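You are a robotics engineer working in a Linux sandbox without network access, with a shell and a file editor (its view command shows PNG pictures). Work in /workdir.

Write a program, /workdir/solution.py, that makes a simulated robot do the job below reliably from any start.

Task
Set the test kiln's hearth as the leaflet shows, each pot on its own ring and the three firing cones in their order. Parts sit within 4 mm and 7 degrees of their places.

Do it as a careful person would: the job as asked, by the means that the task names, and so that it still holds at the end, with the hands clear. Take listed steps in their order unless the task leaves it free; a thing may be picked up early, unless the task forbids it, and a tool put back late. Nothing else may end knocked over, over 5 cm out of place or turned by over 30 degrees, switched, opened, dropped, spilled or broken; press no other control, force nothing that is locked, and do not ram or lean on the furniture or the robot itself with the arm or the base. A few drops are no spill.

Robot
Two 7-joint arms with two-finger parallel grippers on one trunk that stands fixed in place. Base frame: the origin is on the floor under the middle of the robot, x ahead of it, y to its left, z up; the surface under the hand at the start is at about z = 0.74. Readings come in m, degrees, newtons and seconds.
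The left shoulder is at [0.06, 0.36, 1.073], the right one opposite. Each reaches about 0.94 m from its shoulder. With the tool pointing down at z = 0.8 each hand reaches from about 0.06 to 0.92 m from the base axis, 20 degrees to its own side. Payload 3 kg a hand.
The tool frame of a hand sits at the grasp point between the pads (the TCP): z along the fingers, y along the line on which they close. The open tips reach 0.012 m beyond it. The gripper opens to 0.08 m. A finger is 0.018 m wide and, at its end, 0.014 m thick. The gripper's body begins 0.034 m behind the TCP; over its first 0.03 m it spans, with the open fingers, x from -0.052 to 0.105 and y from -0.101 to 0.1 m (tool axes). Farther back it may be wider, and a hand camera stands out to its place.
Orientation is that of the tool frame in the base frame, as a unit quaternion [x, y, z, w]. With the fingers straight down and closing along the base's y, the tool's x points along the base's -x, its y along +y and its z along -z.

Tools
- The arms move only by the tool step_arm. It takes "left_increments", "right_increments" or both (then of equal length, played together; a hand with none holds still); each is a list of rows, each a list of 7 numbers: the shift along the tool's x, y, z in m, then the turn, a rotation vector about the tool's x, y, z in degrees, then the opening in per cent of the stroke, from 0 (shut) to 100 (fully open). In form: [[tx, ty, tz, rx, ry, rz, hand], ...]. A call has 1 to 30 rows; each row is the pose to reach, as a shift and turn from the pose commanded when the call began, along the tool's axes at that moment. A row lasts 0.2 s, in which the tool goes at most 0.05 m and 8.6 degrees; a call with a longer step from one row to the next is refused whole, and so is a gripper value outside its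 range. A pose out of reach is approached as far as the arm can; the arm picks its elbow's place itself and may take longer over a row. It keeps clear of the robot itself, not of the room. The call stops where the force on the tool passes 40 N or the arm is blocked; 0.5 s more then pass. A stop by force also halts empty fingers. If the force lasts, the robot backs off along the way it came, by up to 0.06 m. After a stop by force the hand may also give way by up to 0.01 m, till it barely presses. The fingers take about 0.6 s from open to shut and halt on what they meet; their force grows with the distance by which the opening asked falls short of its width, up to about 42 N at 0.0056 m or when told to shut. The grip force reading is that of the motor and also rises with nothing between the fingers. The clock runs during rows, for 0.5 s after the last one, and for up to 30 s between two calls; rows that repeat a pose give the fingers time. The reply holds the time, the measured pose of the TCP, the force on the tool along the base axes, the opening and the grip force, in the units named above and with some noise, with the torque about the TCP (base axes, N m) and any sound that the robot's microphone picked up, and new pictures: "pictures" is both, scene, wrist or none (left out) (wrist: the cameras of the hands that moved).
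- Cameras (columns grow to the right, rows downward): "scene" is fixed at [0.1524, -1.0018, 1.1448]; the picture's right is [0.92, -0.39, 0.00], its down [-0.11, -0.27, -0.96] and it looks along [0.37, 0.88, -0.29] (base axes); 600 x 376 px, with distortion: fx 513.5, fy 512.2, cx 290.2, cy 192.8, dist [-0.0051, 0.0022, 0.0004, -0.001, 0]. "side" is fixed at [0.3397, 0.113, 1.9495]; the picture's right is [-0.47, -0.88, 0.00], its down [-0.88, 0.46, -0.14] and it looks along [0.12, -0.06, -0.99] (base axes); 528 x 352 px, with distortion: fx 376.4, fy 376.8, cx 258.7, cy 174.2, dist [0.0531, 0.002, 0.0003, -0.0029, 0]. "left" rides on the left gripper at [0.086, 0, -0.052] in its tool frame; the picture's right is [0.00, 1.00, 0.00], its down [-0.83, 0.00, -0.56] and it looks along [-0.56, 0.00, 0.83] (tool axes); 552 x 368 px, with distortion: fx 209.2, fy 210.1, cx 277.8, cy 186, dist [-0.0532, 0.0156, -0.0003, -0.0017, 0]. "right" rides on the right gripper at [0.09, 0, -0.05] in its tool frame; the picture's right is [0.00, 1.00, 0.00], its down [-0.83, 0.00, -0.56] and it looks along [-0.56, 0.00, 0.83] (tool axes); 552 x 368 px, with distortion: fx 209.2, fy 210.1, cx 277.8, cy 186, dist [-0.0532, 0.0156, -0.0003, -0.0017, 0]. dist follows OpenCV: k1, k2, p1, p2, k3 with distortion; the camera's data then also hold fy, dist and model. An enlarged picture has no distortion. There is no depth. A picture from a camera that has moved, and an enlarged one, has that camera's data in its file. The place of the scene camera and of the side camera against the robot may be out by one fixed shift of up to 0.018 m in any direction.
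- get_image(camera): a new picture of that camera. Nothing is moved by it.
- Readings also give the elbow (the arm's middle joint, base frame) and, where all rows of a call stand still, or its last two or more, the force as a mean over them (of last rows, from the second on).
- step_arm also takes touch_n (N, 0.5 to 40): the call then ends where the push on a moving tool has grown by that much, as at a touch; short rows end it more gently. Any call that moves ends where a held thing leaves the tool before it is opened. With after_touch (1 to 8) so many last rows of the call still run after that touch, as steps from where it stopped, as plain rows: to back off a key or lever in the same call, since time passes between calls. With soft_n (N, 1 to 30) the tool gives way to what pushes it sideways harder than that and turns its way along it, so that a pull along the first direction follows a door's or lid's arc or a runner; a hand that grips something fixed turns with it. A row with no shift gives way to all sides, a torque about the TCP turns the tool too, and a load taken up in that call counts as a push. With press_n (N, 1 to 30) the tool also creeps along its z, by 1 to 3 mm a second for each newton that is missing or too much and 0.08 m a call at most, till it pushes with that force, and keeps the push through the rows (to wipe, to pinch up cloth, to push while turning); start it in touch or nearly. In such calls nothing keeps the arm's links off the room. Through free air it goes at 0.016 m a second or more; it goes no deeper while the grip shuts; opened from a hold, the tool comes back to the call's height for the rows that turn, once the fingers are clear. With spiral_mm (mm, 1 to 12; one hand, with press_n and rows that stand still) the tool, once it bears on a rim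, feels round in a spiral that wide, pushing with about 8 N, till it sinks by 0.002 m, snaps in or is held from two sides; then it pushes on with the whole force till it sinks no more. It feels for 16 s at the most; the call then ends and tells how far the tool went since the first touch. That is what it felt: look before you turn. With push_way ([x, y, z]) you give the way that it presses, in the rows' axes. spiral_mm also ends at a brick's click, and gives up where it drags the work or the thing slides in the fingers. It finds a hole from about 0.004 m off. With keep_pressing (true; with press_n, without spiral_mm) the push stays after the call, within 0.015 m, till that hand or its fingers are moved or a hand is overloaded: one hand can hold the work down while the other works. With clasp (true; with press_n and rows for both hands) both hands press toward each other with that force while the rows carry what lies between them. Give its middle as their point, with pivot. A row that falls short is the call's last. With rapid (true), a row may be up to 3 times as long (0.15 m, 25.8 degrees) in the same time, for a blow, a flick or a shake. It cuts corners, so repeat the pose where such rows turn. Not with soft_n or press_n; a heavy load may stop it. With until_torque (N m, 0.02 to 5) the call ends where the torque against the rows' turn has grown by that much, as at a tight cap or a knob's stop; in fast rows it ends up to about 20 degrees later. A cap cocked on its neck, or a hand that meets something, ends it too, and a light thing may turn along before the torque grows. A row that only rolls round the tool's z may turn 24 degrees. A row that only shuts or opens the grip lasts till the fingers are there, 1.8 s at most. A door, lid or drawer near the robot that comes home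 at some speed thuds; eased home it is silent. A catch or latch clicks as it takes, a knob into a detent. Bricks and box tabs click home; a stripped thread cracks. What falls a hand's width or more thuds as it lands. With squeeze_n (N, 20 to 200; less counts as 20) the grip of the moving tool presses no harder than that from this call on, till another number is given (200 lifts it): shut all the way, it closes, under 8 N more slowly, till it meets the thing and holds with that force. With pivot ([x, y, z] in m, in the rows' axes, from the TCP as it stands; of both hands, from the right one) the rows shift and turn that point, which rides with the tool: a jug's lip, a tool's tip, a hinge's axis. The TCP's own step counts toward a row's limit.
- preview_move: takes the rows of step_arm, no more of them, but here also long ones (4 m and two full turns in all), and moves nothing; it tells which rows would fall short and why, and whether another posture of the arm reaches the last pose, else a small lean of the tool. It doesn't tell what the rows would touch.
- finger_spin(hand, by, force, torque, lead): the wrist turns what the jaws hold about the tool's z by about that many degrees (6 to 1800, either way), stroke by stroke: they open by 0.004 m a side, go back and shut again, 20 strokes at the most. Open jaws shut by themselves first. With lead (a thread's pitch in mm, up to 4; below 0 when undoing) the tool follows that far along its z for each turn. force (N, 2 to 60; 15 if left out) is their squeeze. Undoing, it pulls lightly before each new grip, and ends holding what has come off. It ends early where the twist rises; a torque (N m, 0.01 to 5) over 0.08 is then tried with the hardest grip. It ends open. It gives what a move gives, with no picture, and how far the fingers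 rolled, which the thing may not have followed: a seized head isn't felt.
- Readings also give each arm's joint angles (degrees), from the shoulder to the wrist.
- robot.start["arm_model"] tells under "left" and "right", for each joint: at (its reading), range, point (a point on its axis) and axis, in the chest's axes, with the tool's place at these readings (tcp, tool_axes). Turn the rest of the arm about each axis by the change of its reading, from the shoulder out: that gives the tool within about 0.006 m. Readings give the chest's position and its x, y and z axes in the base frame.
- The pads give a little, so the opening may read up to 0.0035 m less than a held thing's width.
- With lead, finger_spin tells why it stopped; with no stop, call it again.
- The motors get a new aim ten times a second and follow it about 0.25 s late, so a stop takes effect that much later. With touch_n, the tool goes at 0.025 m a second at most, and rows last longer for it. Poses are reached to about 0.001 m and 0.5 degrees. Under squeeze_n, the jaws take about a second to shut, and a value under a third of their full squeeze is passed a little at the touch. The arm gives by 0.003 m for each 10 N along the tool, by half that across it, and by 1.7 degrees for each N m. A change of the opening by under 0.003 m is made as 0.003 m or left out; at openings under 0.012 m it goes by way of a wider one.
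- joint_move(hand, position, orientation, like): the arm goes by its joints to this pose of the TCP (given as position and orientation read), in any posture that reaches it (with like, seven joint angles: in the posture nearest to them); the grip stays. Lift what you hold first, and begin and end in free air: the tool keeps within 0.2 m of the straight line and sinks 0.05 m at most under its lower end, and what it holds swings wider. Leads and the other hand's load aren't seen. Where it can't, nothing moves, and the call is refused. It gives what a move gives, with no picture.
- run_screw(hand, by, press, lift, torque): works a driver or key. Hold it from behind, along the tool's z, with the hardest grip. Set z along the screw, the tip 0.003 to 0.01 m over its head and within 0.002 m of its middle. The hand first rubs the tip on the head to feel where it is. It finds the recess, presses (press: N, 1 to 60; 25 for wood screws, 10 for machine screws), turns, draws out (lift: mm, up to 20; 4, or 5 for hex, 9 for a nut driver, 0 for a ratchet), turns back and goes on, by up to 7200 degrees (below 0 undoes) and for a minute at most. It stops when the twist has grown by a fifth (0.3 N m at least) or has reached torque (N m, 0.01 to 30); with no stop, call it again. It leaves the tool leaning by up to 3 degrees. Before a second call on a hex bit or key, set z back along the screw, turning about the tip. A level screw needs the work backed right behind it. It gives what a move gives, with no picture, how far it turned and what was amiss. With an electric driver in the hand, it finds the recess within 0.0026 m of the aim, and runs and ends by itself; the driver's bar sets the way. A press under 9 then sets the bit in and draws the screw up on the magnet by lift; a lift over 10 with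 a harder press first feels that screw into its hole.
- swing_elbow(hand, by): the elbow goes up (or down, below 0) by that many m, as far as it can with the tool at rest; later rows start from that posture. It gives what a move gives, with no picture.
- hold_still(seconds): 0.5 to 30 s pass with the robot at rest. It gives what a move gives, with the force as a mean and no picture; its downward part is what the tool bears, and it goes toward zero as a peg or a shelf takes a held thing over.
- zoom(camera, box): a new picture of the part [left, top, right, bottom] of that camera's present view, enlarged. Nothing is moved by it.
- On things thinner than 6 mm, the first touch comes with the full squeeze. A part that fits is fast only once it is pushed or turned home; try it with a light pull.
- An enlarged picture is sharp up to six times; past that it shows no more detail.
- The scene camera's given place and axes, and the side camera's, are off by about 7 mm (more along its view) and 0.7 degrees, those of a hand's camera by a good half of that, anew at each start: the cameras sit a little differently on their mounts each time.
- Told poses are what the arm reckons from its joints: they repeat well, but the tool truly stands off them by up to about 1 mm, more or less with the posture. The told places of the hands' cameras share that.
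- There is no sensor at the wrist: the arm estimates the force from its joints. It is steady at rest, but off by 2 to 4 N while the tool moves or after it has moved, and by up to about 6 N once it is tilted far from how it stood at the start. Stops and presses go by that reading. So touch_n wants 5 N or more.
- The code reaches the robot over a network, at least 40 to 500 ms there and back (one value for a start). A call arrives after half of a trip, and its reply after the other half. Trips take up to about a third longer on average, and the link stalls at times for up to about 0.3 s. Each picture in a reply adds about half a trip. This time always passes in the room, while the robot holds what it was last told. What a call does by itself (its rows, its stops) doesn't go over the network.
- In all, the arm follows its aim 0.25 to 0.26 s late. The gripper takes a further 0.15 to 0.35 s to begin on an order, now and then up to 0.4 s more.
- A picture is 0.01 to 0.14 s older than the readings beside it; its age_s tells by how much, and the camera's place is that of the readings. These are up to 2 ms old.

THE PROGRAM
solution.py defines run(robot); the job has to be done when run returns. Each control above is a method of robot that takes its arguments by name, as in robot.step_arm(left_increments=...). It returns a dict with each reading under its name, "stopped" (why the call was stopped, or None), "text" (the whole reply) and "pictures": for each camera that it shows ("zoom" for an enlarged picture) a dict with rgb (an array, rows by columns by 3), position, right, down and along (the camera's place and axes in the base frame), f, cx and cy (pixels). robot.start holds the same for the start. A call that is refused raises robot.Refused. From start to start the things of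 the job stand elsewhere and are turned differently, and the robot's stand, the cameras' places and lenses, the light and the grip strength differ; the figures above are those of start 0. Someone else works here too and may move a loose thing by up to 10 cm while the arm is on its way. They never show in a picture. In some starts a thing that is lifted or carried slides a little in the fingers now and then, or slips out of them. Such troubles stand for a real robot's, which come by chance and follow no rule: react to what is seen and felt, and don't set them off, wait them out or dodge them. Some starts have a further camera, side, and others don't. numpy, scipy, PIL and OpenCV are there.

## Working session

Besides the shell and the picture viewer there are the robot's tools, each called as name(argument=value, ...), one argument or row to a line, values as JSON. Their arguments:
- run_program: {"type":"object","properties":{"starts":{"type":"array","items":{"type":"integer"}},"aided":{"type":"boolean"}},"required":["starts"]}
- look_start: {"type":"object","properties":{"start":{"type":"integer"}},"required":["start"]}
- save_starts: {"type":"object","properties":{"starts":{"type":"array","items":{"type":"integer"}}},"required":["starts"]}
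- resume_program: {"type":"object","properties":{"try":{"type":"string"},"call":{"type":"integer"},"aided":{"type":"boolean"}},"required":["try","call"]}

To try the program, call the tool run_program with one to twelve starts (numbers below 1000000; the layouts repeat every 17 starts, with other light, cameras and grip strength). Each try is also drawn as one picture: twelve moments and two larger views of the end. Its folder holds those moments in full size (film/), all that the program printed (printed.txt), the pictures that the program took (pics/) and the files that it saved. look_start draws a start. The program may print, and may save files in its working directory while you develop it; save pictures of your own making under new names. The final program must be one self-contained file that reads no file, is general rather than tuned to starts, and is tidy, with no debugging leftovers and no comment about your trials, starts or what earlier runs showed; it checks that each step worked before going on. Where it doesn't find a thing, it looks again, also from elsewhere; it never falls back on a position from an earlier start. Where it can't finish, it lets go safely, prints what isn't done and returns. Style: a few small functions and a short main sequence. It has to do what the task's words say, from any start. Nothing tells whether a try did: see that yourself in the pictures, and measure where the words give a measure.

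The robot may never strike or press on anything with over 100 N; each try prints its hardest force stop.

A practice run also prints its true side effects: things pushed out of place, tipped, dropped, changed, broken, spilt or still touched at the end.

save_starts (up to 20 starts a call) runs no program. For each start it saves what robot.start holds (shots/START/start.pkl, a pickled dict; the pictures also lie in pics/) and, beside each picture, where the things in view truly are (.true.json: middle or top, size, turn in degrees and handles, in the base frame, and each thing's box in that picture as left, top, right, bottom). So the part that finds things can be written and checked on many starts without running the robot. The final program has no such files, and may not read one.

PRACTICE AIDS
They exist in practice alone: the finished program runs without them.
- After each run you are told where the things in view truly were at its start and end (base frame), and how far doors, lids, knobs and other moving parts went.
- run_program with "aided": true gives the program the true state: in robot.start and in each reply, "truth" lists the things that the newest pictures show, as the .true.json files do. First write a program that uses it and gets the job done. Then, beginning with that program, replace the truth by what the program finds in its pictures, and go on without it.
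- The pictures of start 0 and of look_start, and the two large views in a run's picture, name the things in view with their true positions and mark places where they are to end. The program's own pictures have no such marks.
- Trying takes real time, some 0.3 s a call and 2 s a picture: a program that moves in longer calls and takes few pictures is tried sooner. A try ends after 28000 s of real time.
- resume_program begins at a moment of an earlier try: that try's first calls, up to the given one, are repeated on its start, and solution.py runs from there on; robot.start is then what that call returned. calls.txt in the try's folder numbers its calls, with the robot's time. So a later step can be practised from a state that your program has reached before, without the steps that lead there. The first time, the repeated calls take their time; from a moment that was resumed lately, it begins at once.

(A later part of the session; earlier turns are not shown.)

```bash
cd /workdir; cat dev/mk.sh; cat dev/rec.py; cat dev/sum.py; cat dev/load.py; cat dev/show.py; cat dev/sub.py; sh dev/mk.sh; wc -l solution.py
```

```text
#!/bin/bash
cd /workdir; cat src/[a-z]_*.py dev/rec.py $@ > solution.py; python3 -m py_compile solution.py && wc -l solution.py


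# ---- dev instrumentation
import pickle, time, traceback, os
LOG = []; TRUTH = {}; OUT = open('trace.txt', 'w'); CALLS = [0]; JOINTS = open('joints.txt', 'w')
def note(*a):
    print(CALLS[0], *a, file=OUT, flush=True)
def r1(x): return np.round(np.array(x) * 1000, 1).tolist()
class Spy:
    def __init__(s, r): s.r = r; s.start = r.start; s.Refused = r.Refused
    def __getattr__(s, n):
        def f(**kw):
            CALLS[0] += 1
            out = getattr(s.r, n)(**kw)
            if out.get('truth'): TRUTH['now'] = out['truth']
            if n == 'preview_move' and 'short' in out['text']: note('   preview:', out['text'][:200])
            if n == 'step_arm':
                h = 'left' if 'left_increments' in kw else 'right'
                if out['stopped']: note('   STOP', out['stopped'][:90], out[h + '_position'], out[h + '_force'], out[h + '_opening'])
                snd = {k: v for k, v in out.items() if 'sound' in k or 'hear' in k}
                if snd: note('   SOUND', snd)
                print(CALLS[0], h, out[h + '_position'], [round(a) for a in out[h + '_joint angles']], out[h + '_elbow'], out[h + '_force'], out[h + '_opening'], file=JOINTS, flush=True)
                TRUTH['elbow'] = max(TRUTH.get('elbow', 0), out['left_elbow'][1])
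            return out
        return f
def true_of(thing):
    key = {'three-ring shelf': 'three', 'top shelf': 'top kiln', 'tall prop': 'tall', 'short prop': 'short', 'jar': 'brown', 'lid': 'salt jar lid'}.get(thing.name, thing.name.split()[0])
    c = [t for t in TRUTH.get('now', []) if t['name'].startswith(key) and thing.name.split()[-1] in t['name']]
    return min(c, key=lambda t: np.linalg.norm(t['centre'] - thing.middle)) if c else None
_look = Arm.look
def _logged(self, at=None, radius=None):
    v = _look(self, at, radius)
    LOG.append(dict(call=CALLS[0], hand=self.side, pose=(self.pose.at, self.pose.axes), opening=self.opening, pic=v.picture, truth=TRUTH.get('now')))
    return v
Arm.look = _logged
_fit = fit
def fit(thing, views, play, known=(), frame=None):
    before = thing.moved(thing); share = _fit(thing, views, play, known, frame)
    if len(views) == 1 and LOG and views[0].picture is LOG[-1]['pic'] and 'dist' not in views[0].picture and thing.name != 'hearth':
        LOG[-1].setdefault('fits', []).append(dict(name=thing.name, before=(before.at, before.axes), after=(thing.at, thing.axes), play=play, share=share, frame=frame and (frame.at, frame.axes), known=[(t.name, t.at, t.axes) for t in known]))
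        t = true_of(thing)
        note('  fit', thing.name, 'held' if play[2] else '', 'share %.2f' % share, 'moved', r1(thing.at - before.at), 'tilt %.1f' % np.degrees(np.arccos(min(1, thing.axes[2, 2]))), 'dyaw %.1f' % wrap(thing.yaw - before.yaw), 'z %.4f' % thing.at[2],
             ('err', r1(thing.middle - t['centre']), t['tilt'], round(wrap(thing.yaw - t['yaw'], 90)) if thing.shape.period else '') if t else '')
    return share
_move = Arm.move
def _moved(self, *stops, **kw):
    st = _move(self, *stops, **kw)
    e = self.pose.at - stops[-1].at; a = np.degrees(Rotation.from_matrix(self.pose.axes.T @ stops[-1].axes).magnitude())
    if not st and (np.linalg.norm(e) > 0.0045 or a > 1.5): note('   OFF', self.side, r1(e), round(a, 1), 'at', np.round(stops[-1].at, 3), 'stretch %.3f' % self.stretch(stops[-1]), self.reading[self.side + '_joint angles'])
    return st
Arm.move = _moved
_grip = Arm.set_grip
def _gripped(self, opening, **kw):
    st = _grip(self, opening, **kw)
    if opening == 0: note('  shut', self.opening, self.reading[self.side + '_finger_force'], self.reading[self.side + '_force'])
    return st
Arm.set_grip = _gripped
def _wrap(name, text):
    f = getattr(Bench, name)
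    def g(self, *a, **k):
        note(name, text(self, *a))
        try: return f(self, *a, **k)
        except Trouble as e:
            note('  !!', type(e).__name__, e); raise
    setattr(Bench, name, g)
def _state(b):
    return dict(things=[(t.name, t.at, t.axes) for t in b.things], mounts={a.side: a.lens.mount.copy() for a in b.arms}, steps=[(b.things.index(s.thing), s.goal.at, s.goal.axes) for s in b.steps], front=b.front)
STATES = {}
def _start(b, t, g, *a):
    STATES[CALLS[0]] = _state(b); return '%s %s -> %s' % (t.name, np.round(t.at, 3), r1(g.at - b.hearth.at))
_wrap('transfer', _start); _wrap('lay_shelf', _start)
_wrap('take', lambda b, p, t: '%s cost %.1f grip %d pick %s place %s' % (p.arm.side, p.cost, GRIPS[t.shape].index(p.grip), np.round(p.arm.unwound(t @ p.pick)[3:]), np.round(np.degrees(np.arctan2(-p.place.axes[1, 0], -p.place.axes[0, 0])))))
_wrap('take_shelf', lambda b, p, t: '%s cost %.1f hold %s %s' % (p.arm.side, p.cost, r1(p.hold.at), np.round(p.hold.axes[:, 2], 2)))
_wrap('look_for', lambda b, a, t: t.name); _wrap('set_aside', lambda b, t, *a: t.name)
_init = Bench.__init__
def _inited(self, robot):
    _init(self, robot); TRUTH['bench'] = self
Bench.__init__ = _inited
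_run = run
def run(robot):
    t0 = time.time()
    try: _run(Spy(robot))
    except Exception: print(traceback.format_exc()[-900:])
    b = TRUTH['bench']
    note('end', 'elbow y', TRUTH.get('elbow'), 'hearth', b.hearth.at, 'cpu', round(time.process_time()), 'real', round(time.time() - t0))
    pickle.dump(dict(log=LOG, mounts={a.side: a.lens.mount for a in b.arms}, hearth=(b.hearth.at, b.hearth.axes), states=STATES, room=np.asarray(b.room) > 0.9), open('log.pkl', 'wb'))
import sys,glob,re
# short digest of traces: only what is unusual
for d in sorted(glob.glob('/workdir/runs/%s_start*'%sys.argv[1]),key=lambda d:int(d.split('start')[1])):
    print('==',d.split('/')[-1],open(d+'/printed.txt').read().strip().replace('\n',' | ')[:600])
    cur=''
    for l in open(d+'/trace.txt'):
        l=l.strip(); w=l.split()
        if w[1] in('transfer','lay_shelf'): cur=l[:34]
        show=any(k in l for k in ('!!','OFF','SOUND','set_aside','look_for',' end ')) or ('STOP' in l)
        m=re.search(r'share ([\d.]+) moved \[(.*?)\] tilt ([\d.]+) dyaw ([-\d.]+)',l)
        if m:
            mv=max(abs(float(x)) for x in m.group(2).split(','))
            show=float(m.group(1))<0.78 or mv>3 or (float(m.group(3))>2.5 and 'shelf' not in l) or abs(float(m.group(4)))>4
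            e=re.search(r"'err', \[(.*?)\]",l)
            if e and max(abs(float(x)) for x in e.group(1).split(','))>2.2: show=True
        m=re.search(r'cost ([\d.]+)',l)
        if m and float(m.group(1))>8: show=True
        if show: print('  ',re.sub(r'\s+',' ',l).replace('stopped in row','row').replace('the force on the tool changed by as much as was asked; the','touch')[:175])
import sys, glob, pickle
sys.path.insert(0, '/workdir/dev')
from data import *
for _f in sorted(glob.glob('/workdir/src/[a-y]_*.py')):
    exec(compile(open(_f).read(), _f, 'exec'), globals())
np.set_printoptions(suppress=True, precision=4, linewidth=170)
def box_(x0,x1,y0,y1,z0,z1): return np.array(list(itertools.product((x0,x1),(y0,y1),(z0,z1))))*MM
def hand_solids(w):
    h=w/2/MM; out=[]
    for s in (1,-1):
        out.append(np.r_[box_(-12,12,s*(h-3),s*(h+16),-8,15),box_(-14,14,s*h,s*(h+29),-36,-30)])
    out.append(box_(-36,36,-104,104,-40,-31))
    return out
def views_of(L,mounts,tag=None,w=0.08):
    return [View(l['pic'],mounts[l['hand']],[l['pose'][0]+s@l['pose'][1].T for s in hand_solids(l.get('opening',w))]) for l in L if tag is None or l['tag']==tag]
def draw(view,things,mask=False,scale=1):
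    im=view.picture['rgb'].copy()
    if mask: im=(im*(0.6+0.4*view.clear()[...,None])).astype(np.uint8)
    if scale!=1: im=cv2.resize(im,None,fx=scale,fy=scale,interpolation=cv2.INTER_CUBIC)
    for t in things:
        p,n,_=features(t,view)
        for u in (view.project(t.world(p))+0.5)*scale-0.5:
            if abs(u).max()<5000: cv2.circle(im,(int(u[0]*16),int(u[1]*16)),10,(0,255,255),-1,cv2.LINE_AA,4)
    return im[::-1,::-1]
class FakeArm:
    def __init__(s, side): s.side=side; s.mount=np.zeros(9)
def latest(s, lo=13):
    return sorted(d for d in glob.glob('/workdir/runs/*_start%d'%s) if int(d.split('/')[-1][:3])>=lo)[-1]
def loadrun(d):
    D=pickle.load(open(d+'/log.pkl','rb'))
    for h in ('left','right'):
        for v in mkviews([l for l in D['log'] if l['hand']==h][:1],D['mounts']): v.like('bench')
    return D
def mkviews(L,M):
    if 'lens' not in M:
        M['lens']={h:Lens(M[h]) for h in ('left','right')}
    return [View(l['pic'],M['lens'][l['hand']],[l['pose'][0]+s@l['pose'][1].T for s in hand_outline(l['opening'])]) for l in L]
def from_truth(T):
    out=[]
    for o in T:
        n=o['name']
        sh,col=(TALL_PROP,'tan') if 'tall' in n else (SHORT_PROP,'brown') if 'short' in n else (BOTTLE,n.split()[0]) if 'bottle' in n else (CUP,n.split()[0]) if 'cup' in n else (MIDDLE_SHELF,'white') if 'three' in n else (TOP_SHELF,'white') if 'top' in n else (LID,'brown') if 'lid' in n else (JAR,'brown')
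        out.append(Thing(np.array([*o['centre'][:2],o['foot_top_z'][0]]),turn('z',o['yaw']+(90 if 'shelf' in n else 0)),n,sh,col))
    return out
KINDS={'hearth':(HEARTH,'brick'),'three-ring shelf':(MIDDLE_SHELF,'white'),'top shelf':(TOP_SHELF,'white'),'short prop':(SHORT_PROP,'brown'),'tall prop':(TALL_PROP,'tan'),'jar':(JAR,'brown'),'lid':(LID,'brown'),'rack':(RACK,'tan'),'holder':(HOLDER,'brick')}
def world_of(s):
    out=[]
    for n,at,ax in pickle.load(open('/workdir/dev/worlds/world%d.pkl'%s,'rb')):
        sh,c=KINDS.get(n) or ({'cup':CUP,'bottle':BOTTLE}[n.split()[1]],n.split()[0])
        out.append(Thing(at,ax,n,sh,c))
    return out
def kind(n):
    if n=='cone holder': return HOLDER,'brick'
    if n=='stand': return STAND,''
    return KINDS.get(n) or ({'cup':CUP,'bottle':BOTTLE,'cone':CONE}[n.split()[1]],n.split()[0])
def mk(n,at,ax): return Thing(np.array(at),np.array(ax),n,*kind(n))
def showcalls(D,calls,out='/tmp/m.png',cols=3,which='after',scale=1,over=True):
    ims=[]
    for l in D['log']:
        if l['call'] in calls:
            v=mkviews([l],D['mounts'])[0]
            im=np.ascontiguousarray(draw(v,[mk(f['name'],*f[which]) for f in l.get('fits',[])] if over else [],mask=over,scale=scale))
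            cv2.putText(im,str(l['call']),(4,16),0,0.55,(255,255,0),1); ims.append(im)
    h=max(i.shape[0] for i in ims); w=max(i.shape[1] for i in ims)
    W=np.zeros((h*((len(ims)+cols-1)//cols),w*min(cols,len(ims)),3),np.uint8)
    for k,i in enumerate(ims): W[h*(k//cols):h*(k//cols)+i.shape[0],w*(k%cols):w*(k%cols)+i.shape[1]]=i
    cv2.imwrite(out,W[...,::-1])
from load import *
a=sys.argv[1:]; kw={}
while a[0].startswith('-'):
    k=a.pop(0)
    if k=='-c': kw['cols']=int(a.pop(0))
    if k=='-s': kw['scale']=float(a.pop(0))
    if k=='-b': kw['which']='before'
    if k=='-n': kw['over']=False
showcalls(loadrun('runs/'+a[0]),set(map(int,a[1:])),**kw)
def sub(p,*pairs):
    s=open(p).read()
    for a,b in pairs:
        assert s.count(a)==1,(p,s.count(a),a)
        s=s.replace(a,b)
    open(p,'w').write(s)
1302 solution.py
1302 solution.py
```

run_program(
  starts=[9,10,11,12,13,14,15,16],
  aided=true,
)

```text
start 9: the program ran to its end; ended at 677 s after 375 calls; force stops 0; side effects: none; picture: runs/018_start9/film.png
truly, at the start (base frame, m): tall kiln prop middle [0.762, 0.086, 0.793], turned -127.0 degrees; tall kiln prop middle [0.497, 0.144, 0.793], turned -128.0 degrees; tall kiln prop middle [0.468, 0.215, 0.793], turned 175.0 degrees; green bud bottle middle [0.668, -0.428, 0.778], turned -104.0 degrees; black bud bottle middle [0.526, -0.41, 0.778], turned -116.0 degrees; blue bud bottle middle [0.432, -0.389, 0.778], turned 40.0 degrees; three-ring kiln shelf middle [0.712, 0.27, 0.779], turned -72.0 degrees; short kiln prop middle [0.511, 0.304, 0.779], turned 169.0 degrees; short kiln prop middle [0.516, 0.032, 0.779], turned 7.0 degrees; short kiln prop middle [0.421, 0.347, 0.779], turned -51.0 degrees; white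 sake cup middle [0.507, -0.531, 0.763], turned 167.0 degrees; red sake cup middle [0.516, -0.186, 0.763], turned 24.0 degrees; yellow sake cup middle [0.512, -0.3, 0.763], turned 30.0 degrees; top kiln shelf middle [0.673, -0.258, 0.779], turned -93.0 degrees; brown salt jar middle [0.762, -0.454, 0.759], turned -71.0 degrees; salt jar lid middle [0.839, -0.097, 0.753], turned 116.0 degrees
truly, at the end (base frame, m): tall kiln prop middle [0.696, -0.079, 0.833], turned -142.0 degrees; tall kiln prop middle [0.695, 0.078, 0.834], turned -98.0 degrees; tall kiln prop middle [0.575, 0.0, 0.833], turned 162.0 degrees; green bud bottle middle [0.591, 0.064, 0.818], turned -90.0 degrees; black bud bottle middle [0.68, -0.001, 0.818], turned -89.0 degrees; blue bud bottle middle [0.59, -0.063, 0.818], turned 0.0 degrees; three-ring kiln shelf middle [0.635, 0.0, 0.872], turned -90.0 degrees; short kiln prop middle [0.694, 0.078, 0.916], turned 153.0 degrees; short kiln prop middle [0.695, -0.078, 0.916], turned 67.0 degrees; short kiln prop middle [0.575, 0.0, 0.916], turned -81.0 degrees; white sake cup middle [0.591, 0.064, 0.899], turned -177.0 degrees; red sake cup middle [0.68, 0.0, 0.899], turned 144.0 degrees; yellow sake cup middle [0.591, -0.063, 0.899], turned 105.0 degrees; top kiln shelf middle [0.635, 0.0, 0.94], turned -90.0 degrees; brown salt jar middle [0.613, 0.051, 0.963], turned -11.0 degrees; salt jar lid middle [0.839, -0.097, 0.753], turned 116.0 degrees
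the tall prop slipped from the fingers
Not finished: the right arm was stopped: stopped in row 6 (right hand): the arm was blocked (forearm on something outside); the commanded pose is now the measured one

start 10: the program ran to its end; ended at 909 s after 451 calls; force stops 0; side effects: none; picture: runs/018_start10/film.png
truly, at the start (base frame, m): tall kiln prop middle [0.458, -0.003, 0.793], turned -165.0 degrees; tall kiln prop middle [0.426, 0.344, 0.793], turned 141.0 degrees; tall kiln prop middle [0.518, 0.379, 0.793], turned 79.0 degrees; green bud bottle middle [0.487, -0.244, 0.778], turned -109.0 degrees; black bud bottle middle [0.407, -0.309, 0.778], turned -172.0 degrees; blue bud bottle middle [0.499, -0.178, 0.778], turned -3.0 degrees; three-ring kiln shelf middle [0.664, 0.278, 0.779], turned -100.0 degrees; short kiln prop middle [0.402, 0.169, 0.779], turned -56.0 degrees; short kiln prop middle [0.392, 0.44, 0.779], turned -13.0 degrees; short kiln prop middle [0.603, 0.445, 0.779], turned 98.0 degrees; white sake cup middle [0.456, -0.371, 0.763], turned 176.0 degrees; red sake cup middle [0.403, -0.132, 0.763], turned -79.0 degrees; yellow sake cup middle [0.46, -0.471, 0.763], turned -147.0 degrees; top kiln shelf middle [0.629, -0.17, 0.779], turned -87.0 degrees; brown salt jar middle [0.534, -0.336, 0.759], turned -173.0 degrees; salt jar lid middle [0.635, -0.435, 0.753], turned 80.0 degrees
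truly, at the end (base frame, m): tall kiln prop middle [0.645, -0.028, 0.833], turned 179.0 degrees; tall kiln prop middle [0.645, 0.128, 0.833], turned 111.0 degrees; tall kiln prop middle [0.525, 0.05, 0.833], turned 49.0 degrees; green bud bottle middle [0.541, 0.114, 0.818], turned -179.0 degrees; black bud bottle middle [0.631, 0.049, 0.818], turned -180.0 degrees; blue bud bottle middle [0.541, -0.013, 0.818], turned 89.0 degrees; three-ring kiln shelf middle [0.586, 0.05, 0.872], turned -90.0 degrees; short kiln prop middle [0.645, -0.028, 0.915], turned -56.0 degrees; short kiln prop middle [0.645, 0.129, 0.915], turned -44.0 degrees; short kiln prop middle [0.526, 0.049, 0.915], turned 53.0 degrees; white sake cup middle [0.541, 0.114, 0.899], turned 176.0 degrees; red sake cup middle [0.632, 0.049, 0.899], turned -34.0 degrees; yellow sake cup middle [0.54, -0.015, 0.899], turned -27.0 degrees; top kiln shelf middle [0.585, 0.05, 0.94], turned -90.0 degrees; brown salt jar middle [0.563, 0.1, 0.963], turned -127.0 degrees; salt jar lid middle [0.563, 0.1, 0.988], turned 125.0 degrees

start 11: the program ran to its end; ended at 947 s after 487 calls; force stops 0; side effects: none; picture: runs/018_start11/film.png
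truly, at the start (base frame, m): tall kiln prop middle [0.601, 0.0, 0.793], turned -125.0 degrees; tall kiln prop middle [0.531, 0.046, 0.793], turned 16.0 degrees; tall kiln prop middle [0.62, 0.4, 0.793], turned 70.0 degrees; green bud bottle middle [0.882, -0.464, 0.778], turned -96.0 degrees; black bud bottle middle [0.791, -0.544, 0.778], turned 25.0 degrees; blue bud bottle middle [0.89, -0.154, 0.778], turned 71.0 degrees; three-ring kiln shelf middle [0.781, 0.242, 0.779], turned -82.0 degrees; short kiln prop middle [0.578, 0.215, 0.779], turned -76.0 degrees; short kiln prop middle [0.538, 0.137, 0.779], turned -159.0 degrees; short kiln prop middle [0.569, 0.266, 0.779], turned 95.0 degrees; white sake cup middle [0.694, -0.601, 0.763], turned -13.0 degrees; red sake cup middle [0.558, -0.252, 0.763], turned 20.0 degrees; yellow sake cup middle [0.556, -0.355, 0.763], turned -123.0 degrees; top kiln shelf middle [0.704, -0.287, 0.779], turned -99.0 degrees; brown salt jar middle [0.857, -0.324, 0.759], turned 55.0 degrees; salt jar lid middle [0.64, -0.458, 0.753], turned 173.0 degrees
truly, at the end (base frame, m): tall kiln prop middle [0.794, -0.128, 0.833], turned -171.0 degrees; tall kiln prop middle [0.796, 0.027, 0.833], turned 17.0 degrees; tall kiln prop middle [0.676, -0.051, 0.833], turned 40.0 degrees; green bud bottle middle [0.69, 0.016, 0.818], turned -91.0 degrees; black bud bottle middle [0.781, -0.051, 0.818], turned 91.0 degrees; blue bud bottle middle [0.69, -0.114, 0.818], turned 90.0 degrees; three-ring kiln shelf middle [0.735, -0.05, 0.872], turned -90.0 degrees; short kiln prop middle [0.796, 0.027, 0.915], turned 165.0 degrees; short kiln prop middle [0.795, -0.129, 0.915], turned 171.0 degrees; short kiln prop middle [0.675,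 -0.05, 0.915], turned 80.0 degrees; white sake cup middle [0.691, 0.014, 0.899], turned 2.0 degrees; red sake cup middle [0.781, -0.051, 0.899], turned 35.0 degrees; yellow sake cup middle [0.69, -0.114, 0.899], turned -18.0 degrees; top kiln shelf middle [0.735, -0.051, 0.94], turned -90.0 degrees; brown salt jar middle [0.713, 0.0, 0.963], turned 97.0 degrees; salt jar lid middle [0.712, 0.001, 0.988], turned -112.0 degrees
the jar is not where it was

start 12: the program ran to its end; ended at 849 s after 415 calls; force stops 0; side effects: none; picture: runs/018_start12/film.png
truly, at the start (base frame, m): tall kiln prop middle [0.461, 0.078, 0.793], turned -109.0 degrees; tall kiln prop middle [0.563, 0.213, 0.793], turned 91.0 degrees; tall kiln prop middle [0.57, 0.316, 0.793], turned 74.0 degrees; green bud bottle middle [0.871, -0.068, 0.778], turned -101.0 degrees; black bud bottle middle [0.796, -0.441, 0.778], turned -118.0 degrees; blue bud bottle middle [0.577, -0.186, 0.778], turned -74.0 degrees; three-ring kiln shelf middle [0.795, 0.221, 0.779], turned -90.0 degrees; short kiln prop middle [0.55, 0.428, 0.779], turned 180.0 degrees; short kiln prop middle [0.504, 0.333, 0.779], turned 70.0 degrees; short kiln prop middle [0.491, 0.273, 0.779], turned 20.0 degrees; white sake cup middle [0.584, -0.376, 0.763], turned 88.0 degrees; red sake cup middle [0.499, -0.234, 0.763], turned 72.0 degrees; yellow sake cup middle [0.578, -0.265, 0.763], turned -90.0 degrees; top kiln shelf middle [0.709, -0.253, 0.779], turned -89.0 degrees; brown salt jar middle [0.683, -0.472, 0.759], turned 7.0 degrees; salt jar lid middle [0.505, -0.365, 0.753], turned 152.0 degrees
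truly, at the end (base frame, m): tall kiln prop middle [0.745, -0.078, 0.833], turned -139.0 degrees; tall kiln prop middle [0.746, 0.077, 0.833], turned 91.0 degrees; tall kiln prop middle [0.624, 0.0, 0.833], turned 44.0 degrees; green bud bottle middle [0.641, 0.064, 0.818], turned -180.0 degrees; black bud bottle middle [0.731, 0.0, 0.818], turned -89.0 degrees; blue bud bottle middle [0.641, -0.063, 0.818], turned 180.0 degrees; three-ring kiln shelf middle [0.685, 0.0, 0.872], turned -90.0 degrees; short kiln prop middle [0.625, 0.0, 0.915], turned 135.0 degrees; short kiln prop middle [0.746, 0.078, 0.915], turned 70.0 degrees; short kiln prop middle [0.745, -0.078, 0.915], turned -25.0 degrees; white sake cup middle [0.642, 0.065, 0.899], turned 88.0 degrees; red sake cup middle [0.731, 0.001, 0.899], turned 102.0 degrees; yellow sake cup middle [0.64, -0.064, 0.899], turned 15.0 degrees; top kiln shelf middle [0.686, 0.0, 0.94], turned -90.0 degrees; brown salt jar middle [0.663, 0.051, 0.963], turned 52.0 degrees; salt jar lid middle [0.663, 0.051, 0.988], turned -177.0 degrees
the pink cone is not where it was put
Not finished: no way was found to take the pink cone to its place

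start 13: the program ran to its end; ended at 926 s after 450 calls; force stops 0; side effects: none; picture: runs/018_start13/film.png
truly, at the start (base frame, m): tall kiln prop middle [0.559, 0.064, 0.793], turned 30.0 degrees; tall kiln prop middle [0.478, 0.357, 0.793], turned 124.0 degrees; tall kiln prop middle [0.635, 0.177, 0.793], turned -89.0 degrees; green bud bottle middle [0.548, -0.403, 0.778], turned -41.0 degrees; black bud bottle middle [0.49, -0.278, 0.778], turned -115.0 degrees; blue bud bottle middle [0.868, -0.279, 0.778], turned -86.0 degrees; three-ring kiln shelf middle [0.776, 0.143, 0.779], turned -81.0 degrees; short kiln prop middle [0.499, 0.255, 0.779], turned -39.0 degrees; short kiln prop middle [0.64, 0.277, 0.779], turned -89.0 degrees; short kiln prop middle [0.518, 0.19, 0.779], turned -42.0 degrees; white sake cup middle [0.573, -0.29, 0.763], turned -166.0 degrees; red sake cup middle [0.473, -0.405, 0.763], turned 70.0 degrees; yellow sake cup middle [0.607, -0.568, 0.763], turned 164.0 degrees; top kiln shelf middle [0.707, -0.364, 0.779], turned -90.0 degrees; brown salt jar middle [0.719, -0.552, 0.759], turned 124.0 degrees; salt jar lid middle [0.497, -0.518, 0.753], turned -93.0 degrees
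truly, at the end (base frame, m): tall kiln prop middle [0.745, -0.179, 0.833], turned 1.0 degrees; tall kiln prop middle [0.625, -0.1, 0.833], turned 78.0 degrees; tall kiln prop middle [0.745, -0.023, 0.834], turned -103.0 degrees; green bud bottle middle [0.64, -0.036, 0.818], turned -1.0 degrees; black bud bottle middle [0.731, -0.1, 0.818], turned -90.0 degrees; blue bud bottle middle [0.641, -0.164, 0.818], turned -90.0 degrees; three-ring kiln shelf middle [0.685, -0.1, 0.872], turned -90.0 degrees; short kiln prop middle [0.744, -0.022, 0.915], turned -70.0 degrees; short kiln prop middle [0.625, -0.101, 0.915], turned -120.0 degrees; short kiln prop middle [0.744, -0.178, 0.915], turned -131.0 degrees; white sake cup middle [0.64, -0.035, 0.899], turned -150.0 degrees; red sake cup middle [0.731, -0.099, 0.899], turned 85.0 degrees; yellow sake cup middle [0.64, -0.164, 0.899], turned -76.0 degrees; top kiln shelf middle [0.685, -0.1, 0.94], turned -90.0 degrees; brown salt jar middle [0.662, -0.05, 0.963], turned 141.0 degrees; salt jar lid middle [0.661, -0.05, 0.988], turned -48.0 degrees

start 14: the program ran to its end; ended at 779 s after 445 calls; force stops 0; side effects: none; picture: runs/018_start14/film.png
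truly, at the start (base frame, m): tall kiln prop middle [0.719, 0.085, 0.793], turned -40.0 degrees; tall kiln prop middle [0.488, 0.393, 0.793], turned -41.0 degrees; tall kiln prop middle [0.6, 0.342, 0.793], turned -19.0 degrees; green bud bottle middle [0.616, -0.397, 0.778], turned 63.0 degrees; black bud bottle middle [0.559, -0.572, 0.778], turned 57.0 degrees; blue bud bottle middle [0.601, -0.259, 0.778], turned 79.0 degrees; three-ring kiln shelf middle [0.735, 0.227, 0.779], turned -83.0 degrees; short kiln prop middle [0.536, 0.298, 0.779], turned 142.0 degrees; short kiln prop middle [0.572, 0.163, 0.779], turned 54.0 degrees; short kiln prop middle [0.483, 0.006, 0.779], turned 21.0 degrees; white sake cup middle [0.667, -0.578, 0.763], turned 77.0 degrees; red sake cup middle [0.5, -0.235, 0.763], turned -168.0 degrees; yellow sake cup middle [0.535, -0.442, 0.763], turned -133.0 degrees; top kiln shelf middle [0.742, -0.323, 0.779], turned -89.0 degrees; brown salt jar middle [0.646, -0.485, 0.759], turned 134.0 degrees; salt jar lid middle [0.796, -0.506, 0.753], turned -157.0 degrees
truly, at the end (base frame, m): tall kiln prop middle [0.745, -0.128, 0.833], turned -10.0 degrees; tall kiln prop middle [0.625, -0.051, 0.833], turned -71.0 degrees; tall kiln prop middle [0.745, 0.028, 0.833], turned -49.0 degrees; green bud bottle middle [0.642, 0.014, 0.818], turned 90.0 degrees; black bud bottle middle [0.731, -0.05, 0.818], turned 91.0 degrees; blue bud bottle middle [0.64, -0.113, 0.818], turned 0.0 degrees; three-ring kiln shelf middle [0.685, -0.05, 0.872], turned -90.0 degrees; short kiln prop middle [0.625, -0.05, 0.915], turned 113.0 degrees; short kiln prop middle [0.745, 0.028, 0.915], turned 39.0 degrees; short kiln prop middle [0.744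, -0.128, 0.915], turned -10.0 degrees; white sake cup middle [0.642, 0.014, 0.899], turned 92.0 degrees; red sake cup middle [0.731, -0.049, 0.899], turned -93.0 degrees; yellow sake cup middle [0.641, -0.113, 0.899], turned -28.0 degrees; top kiln shelf middle [0.684, -0.051, 0.94], turned -90.0 degrees; brown salt jar middle [0.664, 0.0, 0.963], turned 179.0 degrees; salt jar lid middle [0.663, 0.0, 0.988], turned -82.0 degrees

start 15: the program ran to its end; ended at 777 s after 413 calls; force stops 0; side effects: none; picture: runs/018_start15/film.png
truly, at the start (base frame, m): tall kiln prop middle [0.783, 0.11, 0.793], turned -9.0 degrees; tall kiln prop middle [0.804, 0.209, 0.793], turned 130.0 degrees; tall kiln prop middle [0.588, 0.418, 0.793], turned 172.0 degrees; green bud bottle middle [0.434, -0.202, 0.778], turned -164.0 degrees; black bud bottle middle [0.522, -0.414, 0.778], turned -65.0 degrees; blue bud bottle middle [0.521, -0.227, 0.778], turned -109.0 degrees; three-ring kiln shelf middle [0.669, 0.283, 0.779], turned -90.0 degrees; short kiln prop middle [0.498, 0.19, 0.779], turned -1.0 degrees; short kiln prop middle [0.437, 0.203, 0.779], turned 51.0 degrees; short kiln prop middle [0.473, 0.281, 0.779], turned -158.0 degrees; white sake cup middle [0.439, -0.47, 0.763], turned 2.0 degrees; red sake cup middle [0.426, -0.272, 0.763], turned -162.0 degrees; yellow sake cup middle [0.521, -0.157, 0.763], turned -175.0 degrees; top kiln shelf middle [0.712, -0.305, 0.779], turned -91.0 degrees; brown salt jar middle [0.674, -0.543, 0.759], turned 87.0 degrees; salt jar lid middle [0.513, -0.328, 0.753], turned -27.0 degrees
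truly, at the end (base frame, m): tall kiln prop middle [0.695, -0.079, 0.834], turned -99.0 degrees; tall kiln prop middle [0.695, 0.077, 0.833], turned 85.0 degrees; tall kiln prop middle [0.574, -0.001, 0.833], turned 142.0 degrees; green bud bottle middle [0.59, 0.064, 0.818], turned -180.0 degrees; black bud bottle middle [0.682, 0.0, 0.818], turned -90.0 degrees; blue bud bottle middle [0.59, -0.064, 0.818], turned -180.0 degrees; three-ring kiln shelf middle [0.635, -0.001, 0.872], turned -90.0 degrees; short kiln prop middle [0.695, -0.078, 0.915], turned -31.0 degrees; short kiln prop middle [0.694, 0.078, 0.915], turned 51.0 degrees; short kiln prop middle [0.575, 0.0, 0.915], turned -174.0 degrees; white sake cup middle [0.592, 0.064, 0.899], turned 16.0 degrees; red sake cup middle [0.682, 0.0, 0.899], turned -162.0 degrees; yellow sake cup middle [0.591, -0.063, 0.899], turned -130.0 degrees; top kiln shelf middle [0.635, 0.0, 0.94], turned -90.0 degrees; brown salt jar middle [0.613, 0.05, 0.963], turned 132.0 degrees; salt jar lid middle [0.613, 0.05, 0.988], turned 2.0 degrees
the green bottle slipped from the fingers
the pink cone is not where it was put
Not finished: no way was found to take the pink cone to its place

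start 16: the program ran to its end; ended at 772 s after 441 calls; force stops 0; side effects: none; picture: runs/018_start16/film.png
truly, at the start (base frame, m): tall kiln prop middle [0.494, 0.154, 0.793], turned 114.0 degrees; tall kiln prop middle [0.446, 0.22, 0.793], turned -104.0 degrees; tall kiln prop middle [0.505, 0.235, 0.793], turned 59.0 degrees; green bud bottle middle [0.561, -0.246, 0.778], turned -100.0 degrees; black bud bottle middle [0.693, -0.481, 0.778], turned 74.0 degrees; blue bud bottle middle [0.797, -0.081, 0.778], turned 143.0 degrees; three-ring kiln shelf middle [0.693, 0.196, 0.779], turned -71.0 degrees; short kiln prop middle [0.511, 0.291, 0.779], turned 151.0 degrees; short kiln prop middle [0.513, 0.096, 0.779], turned 120.0 degrees; short kiln prop middle [0.531, 0.366, 0.779], turned -9.0 degrees; white sake cup middle [0.467, -0.368, 0.763], turned -114.0 degrees; red sake cup middle [0.485, -0.266, 0.763], turned 125.0 degrees; yellow sake cup middle [0.446, -0.458, 0.763], turned 110.0 degrees; top kiln shelf middle [0.693, -0.312, 0.779], turned -92.0 degrees; brown salt jar middle [0.693, -0.598, 0.759], turned 167.0 degrees; salt jar lid middle [0.611, -0.521, 0.753], turned 131.0 degrees
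truly, at the end (base frame, m): tall kiln prop middle [0.695, -0.128, 0.833], turned 84.0 degrees; tall kiln prop middle [0.695, 0.028, 0.833], turned -43.0 degrees; tall kiln prop middle [0.575, -0.05, 0.833], turned 29.0 degrees; green bud bottle middle [0.591, 0.014, 0.818], turned -90.0 degrees; black bud bottle middle [0.681, -0.05, 0.818], turned 90.0 degrees; blue bud bottle middle [0.591, -0.113, 0.818], turned 179.0 degrees; three-ring kiln shelf middle [0.635, -0.05, 0.872], turned -90.0 degrees; short kiln prop middle [0.695, 0.029, 0.915], turned 136.0 degrees; short kiln prop middle [0.695, -0.129, 0.915], turned 90.0 degrees; short kiln prop middle [0.575, -0.051, 0.915], turned -56.0 degrees; white sake cup middle [0.591, 0.014, 0.899], turned -114.0 degrees; red sake cup middle [0.681, -0.049, 0.899], turned 139.0 degrees; yellow sake cup middle [0.591, -0.113, 0.899], turned -125.0 degrees; top kiln shelf middle [0.635, -0.05, 0.94], turned -90.0 degrees; brown salt jar middle [0.614, 0.0, 0.963], turned -145.0 degrees; salt jar lid middle [0.614, 0.001, 0.988], turned 177.0 degrees
the yellow cup is not where it was
```

```bash
cd /workdir; python3 dev/sum.py 018
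```

```text
== 018_start9 the tall prop slipped from the fingers | Not finished: the right arm was stopped: stopped in row 6 (right hand): the arm was blocked (forearm on something outside); the commanded pose is now the measured one
   88 STOP row 4 (left hand): the held thing left the tool; the commanded pose is now the [0.467, 0.2165, 0.8863] [-0.1, -2.6, -0.3] 0.0
   88 look_for tall prop
   373 STOP row 6 (right hand): the arm was blocked (forearm on something outside); the com [0.8372, -0.098, 0.8226] [-0.5, -0.6, 0.8] 0.0348
   373 !! Trouble the right arm was stopped: row 6 (right hand): the arm was blocked (forearm on something outside); the commanded pose is now the measured one
   373 !! Trouble the right arm was stopped: row 6 (right hand): the arm was blocked (forearm on something outside); the commanded pose is now the measured one
   375 end elbow y 0.486 hearth [0.63422605 0.000759 0.74001043] cpu 46 real 655
== 018_start10 
   44 set_aside cone holder
   164 fit blue bottle held share 0.97 moved [2.7, -2.2, 1.1] tilt 3.0 dyaw -0.5 z 0.7946 ('err', [-0.6, 0.8, 0.5], 1, 0)
   326 fit top shelf held share 0.96 moved [-2.0, -6.8, 0.4] tilt 3.8 dyaw -1.2 z 0.9807 ('err', [0.7, 0.1, -0.3], 4, 0)
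   451 end elbow y 0.4921 hearth [0.58575246 0.04976174 0.74001366] cpu 51 real 853
== 018_start11 the jar is not where it was
   43 set_aside cone holder
   44 take right cost 12.2 grip 3 pick [ -8. -9. 141.] place -90.0
   60 set_aside lid
   157 fit green bottle held share 0.90 moved [1.6, -1.6, -0.5] tilt 3.0 dyaw 1.3 z 0.7930 ('err', [-0.9, 0.2, -1.1], 1, 1)
   176 fit blue bottle held share 0.94 moved [1.3, 0.5, -0.7] tilt 2.6 dyaw -0.8 z 0.7940 ('err', [-0.7, -0.7, -1.0], 0, 0)
   375 fit jar share 0.28 moved [-2.2, -1.4, 0.0] tilt 0.0 dyaw 0.0 z 0.7400 ('err', [50.3, -30.9, 0.0], 0, '')
   375 !! Lost the jar is not where it was
   375 look_for jar
   471 STOP row 9 (right hand): touch [0.7356, -0.121, 1.0033] [-0.4, -0.3, 1.3] 0.0078
   475 STOP row 10 (right hand): touch [0.7374, -0.121, 1.0036] [0.5, -1.5, -0.5] 0.0078
   479 STOP row 9 (right hand): touch [0.7367, -0.1199, 1.0034] [-0.8, -0.3, -0.5] 0.0078
   487 end elbow y 0.4778 hearth [ 0.73419702 -0.05033838 0.74000979] cpu 62 real 908
== 018_start12 the pink cone is not where it was put | Not finished: no way was found to take the pink cone to its place
   43 set_aside jar
   183 fit three-ring shelf held share 0.99 moved [0.6, 3.3, 0.4] tilt 3.8 dyaw -0.2 z 0.9125 ('err', [0.1, -0.3, -0.5], 4, 0)
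   405 fit pink cone share 0.28 moved [-0.0, -0.1, 0.0] tilt 0.0 dyaw -1.4 z 0.9490
   405 look_for pink cone
   415 !! Trouble no way was found to take the pink cone to its place
   415 end elbow y 0.4831 hearth [6.84676719e-01 2.70467463e-04 7.40015178e-01] cpu 58 real 803
== 018_start13 
   44 set_aside jar
   401 fit pink cone held share 1.00 moved [0.1, -1.1, 0.6] tilt 3.3 dyaw -0.1 z 0.9769
   406 fit pink cone share 0.76 moved [0.2, -0.2, 0.0] tilt 0.0 dyaw -0.9 z 0.9490
   409 take right cost 10.8 grip 0 pick [-22. -23. -43.] place 90.0
   421 fit cone holder share 0.66 moved [0.5, 3.9, 0.0] tilt 0.0 dyaw -0.5 z 0.9440
   427 fit yellow cone share 0.75 moved [0.0, 0.6, 0.0] tilt 0.0 dyaw -2.8 z 0.9490
   442 fit cone holder share 0.96 moved [-0.6, -3.9, 0.0] tilt 0.0 dyaw 0.3 z 0.9440
   450 end elbow y 0.447 hearth [ 0.68544974 -0.10075021 0.73999753] cpu 60 real 885
== 018_start14 
   43 set_aside lid
   445 end elbow y 0.489 hearth [ 0.68565773 -0.04965981 0.74001266] cpu 55 real 765
== 018_start15 the green bottle slipped from the fingers | the pink cone is not where it was put | Not finished: no way was found to take the pink cone to its place
   124 STOP row 4 (right hand): the held thing left the tool; the commanded pose is now the [0.4331, -0.2015, 0.8754] [-0.7, -0.3, -1.6] 0.0
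   124 look_for green bottle
   336 take left cost 8.6 grip 3 pick [ 0. -0. -15.] place -90.0
   405 fit pink cone share 0.32 moved [-1.1, 0.9, 0.0] tilt 0.0 dyaw 1.2 z 0.9490
   405 look_for pink cone
   413 !! Trouble no way was found to take the pink cone to its place
   413 end elbow y 0.484 hearth [6.35056332e-01 4.94107852e-04 7.40010178e-01] cpu 48 real 735
== 018_start16 the yellow cup is not where it was
   132 preview: right hand would fall short: row 3, 4, 5, 6 (row 3: joint 7 at its end (1 is at the shoulder); short by 0.032 m and 42.0 degrees; another posture of the arm reach
   133 preview: right hand would fall short: row 3, 4, 5, 6 (row 3: joint 7 at its end (1 is at the shoulder); short by 0.02 m and 28.0 degrees; another posture of the arm reache
   134 preview: right hand would fall short: row 3, 4, 5 (row 3: joint 7 at its end (1 is at the shoulder); short by 0.039 m and 48.0 degrees; another posture of the arm reaches 
   276 fit yellow cup share 0.39 moved [-3.9, -0.5, 0.0] tilt 0.0 dyaw 0.0 z 0.7400 ('err', [20.2, 48.2, 0.0], 0, '')
   276 !! Lost the yellow cup is not where it was
   276 look_for yellow cup
   441 end elbow y 0.4689 hearth [ 0.63486268 -0.04946226 0.7400129 ] cpu 49 real 753
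```

```bash
cd /workdir; sed -n '/transfer pink/,$p' runs/018_start12/trace.txt | cut -c1-200; sed -n '/transfer pink/,$p' runs/018_start15/trace.txt | cut -c1-200; python3 dev/show.py -c 3 018_start12 $(awk '$1>=388 && $1<=406 && $2=="fit" {print $1}' runs/018_start12/trace.txt)
```

```text
386 transfer pink cone [ 0.5   -0.092  0.745] -> [0.0, -14.0, 209.0]
388 take right cost 2.6 grip 0 pick [  9. -13.  36.] place 30.0
392   fit rack  share 0.98 moved [-1.1, -0.2, 0.0] tilt 0.0 dyaw -0.1 z 0.7400 
393   fit pink cone  share 0.81 moved [0.1, 0.2, 0.0] tilt 0.0 dyaw -0.2 z 0.7450 
396   shut 0.008 18.7 [-0.2, -0.9, 2.0]
399   fit cone holder  share 0.99 moved [-1.6, 0.8, 0.0] tilt 0.0 dyaw 0.0 z 0.9440 
400   fit pink cone held share 0.98 moved [-0.2, -0.4, -0.1] tilt 1.0 dyaw 0.4 z 0.9756 
405   fit pink cone  share 0.28 moved [-0.0, -0.1, 0.0] tilt 0.0 dyaw -1.4 z 0.9490 
405 look_for pink cone
415   !! Trouble no way was found to take the pink cone to its place
415 end elbow y 0.4831 hearth [6.84676719e-01 2.70467463e-04 7.40015178e-01] cpu 58 real 803
386 transfer pink cone [ 0.425 -0.074  0.745] -> [-0.0, -14.0, 209.0]
388 take right cost 0.9 grip 0 pick [ 8.  0. 91.] place 90.0
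392   fit rack  share 0.99 moved [-0.4, -0.8, 0.0] tilt 0.0 dyaw 0.0 z 0.7400 
393   fit pink cone  share 0.83 moved [-0.1, -0.2, 0.0] tilt 0.0 dyaw 1.0 z 0.7450 
396   shut 0.0082 26.8 [-0.1, -0.4, 0.8]
399   fit cone holder  share 0.97 moved [-0.2, -0.6, 0.0] tilt 0.0 dyaw 0.0 z 0.9440 
400   fit pink cone held share 0.98 moved [-0.7, 1.0, -1.1] tilt 1.0 dyaw -0.3 z 0.9747 
405   fit pink cone  share 0.32 moved [-1.1, 0.9, 0.0] tilt 0.0 dyaw 1.2 z 0.9490 
405 look_for pink cone
413   !! Trouble no way was found to take the pink cone to its place
413 end elbow y 0.484 hearth [6.35056332e-01 4.94107852e-04 7.40010178e-01] cpu 48 real 735
```

View /tmp/m.png

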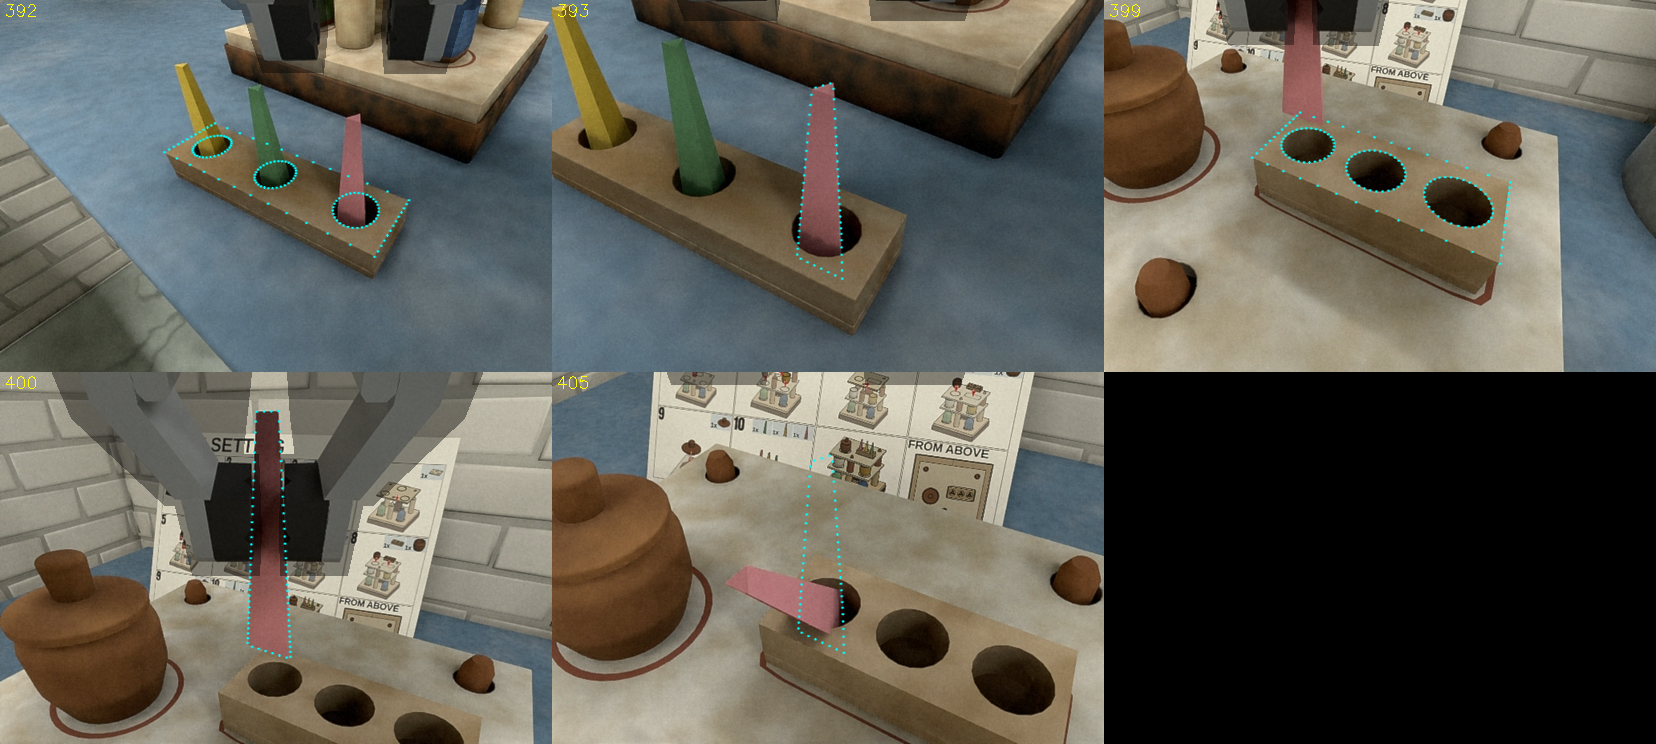

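```bash
cd /workdir; sed -n '/transfer lid/,$p' runs/018_start9/trace.txt | cut -c1-200; awk '$1>=364' runs/018_start9/joints.txt; ls runs/018_start9/film; python3 -c "
import pickle
s=pickle.load(open('shots/0/start.pkl','rb')); import pprint; pprint.pprint(s['arm_model']['right'])"
```

```text
368 transfer lid [ 0.838 -0.097  0.74 ] -> [-22.0, 50.0, 235.0]
370 take right cost 4.5 grip 0 pick [ 17. -17.  45.] place 75.0
373    STOP stopped in row 6 (right hand): the arm was blocked (forearm on something outside); the com [0.8372, -0.098, 0.8226] [-0.5, -0.6, 0.8] 0.0348
373   !! Trouble the right arm was stopped: stopped in row 6 (right hand): the arm was blocked (forearm on something outside); the commanded pose is now the measured one
373   !! Trouble the right arm was stopped: stopped in row 6 (right hand): the arm was blocked (forearm on something outside); the commanded pose is now the measured one
375 end elbow y 0.486 hearth [0.63422605 0.000759   0.74001043] cpu 46 real 655
364 right [0.6125, 0.0488, 0.9736] [20, 27, 17, 99, -4, 48, -38] [0.2523, -0.2618, 1.3181] [-0.4, 0.5, -0.6] 0.0467
365 right [0.6124, 0.0488, 0.9704] [20, 27, 17, 99, -4, 48, -37] [0.253, -0.2621, 1.3168] [-0.8, -0.2, -1.1] 0.0467
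366 right [0.6124, 0.0489, 0.9704] [20, 27, 17, 99, -4, 48, -38] [0.253, -0.2621, 1.3168] [-0.8, -1.0, -0.4] 0.0589
367 right [0.6126, 0.0483, 1.0161] [20, 24, 18, 97, -3, 53, -38] [0.2409, -0.268, 1.3289] [-1.9, -0.1, -1.1] 0.0589
369 right [0.4489, -0.4213, 1.0781] [-6, -27, -3, 145, -1, 62, -8] [-0.013, -0.358, 1.3912] [-0.3, -0.2, 0.2] 0.0589
371 right [0.8379, -0.0987, 0.9013] [11, 52, 10, 72, 8, 35, -35] [0.351, -0.2912, 1.204] [-0.7, -1.1, -0.3] 0.0348
373 right [0.8372, -0.098, 0.8226] [11, 60, 10, 70, 7, 30, -37] [0.3661, -0.2871, 1.161] [-0.5, -0.6, 0.8] 0.0348
374 right [0.837, -0.0982, 0.9438] [10, 48, 10, 72, 7, 39, -34] [0.343, -0.2938, 1.2231] [-0.3, -0.9, 0.1] 0.0348
375 right [0.4501, -0.4206, 1.0813] [-7, -27, -2, 145, -1, 63, -8] [-0.012, -0.3551, 1.3918] [-1.2, 0.3, -0.6] 0.0348
00_0s.png
01_23s.png
02_47s.png
03_103s.png
04_132s.png
05_167s.png
06_227s.png
07_284s.png
08_353s.png
09_441s.png
10_546s.png
11_677s.png
{'at': [17.02, 7.1, 5.34, 108.39, -0.73, 64.51, 22.62],
 'axis': [[0.0, 0.0, 1.0],
          [-0.2927, 0.9562, 0.0],
          [0.1182, 0.0362, 0.9923],
          [-0.3797, 0.925, 0.0115],
          [0.8334, 0.3475, -0.4299],
          [-0.3848, 0.923, 0.0],
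          [0.0006, 0.0002, -1.0]],
 'point': [[0.06, -0.36, 0.0],
           [0.06, -0.36, 0.0],
           [0.0974, -0.3486, 0.3136],
           [0.1731, -0.3174, 0.3034],
           [0.5262, -0.1713, 0.2128],
           [0.5262, -0.1713, 0.2128],
           [0.6075, -0.1374, 0.1059]],
 'range': [[-164.0, 164.0],
           [-99.0, 99.0],
           [-164.0, 164.0],
           [6.0, 174.0],
           [-164.0, 164.0],
           [-33.0, 179.0],
           [-209.0, 119.0]],
 'slides': [False, False, False, False, False, False, False],
 'tcp': [0.6075, -0.1374, 0.0059],
 'tool_axes': [[-1.0, -0.0002, -0.0006],
               [-0.0002, 1.0, 0.0002],
               [0.0006, 0.0002, -1.0]]}
```

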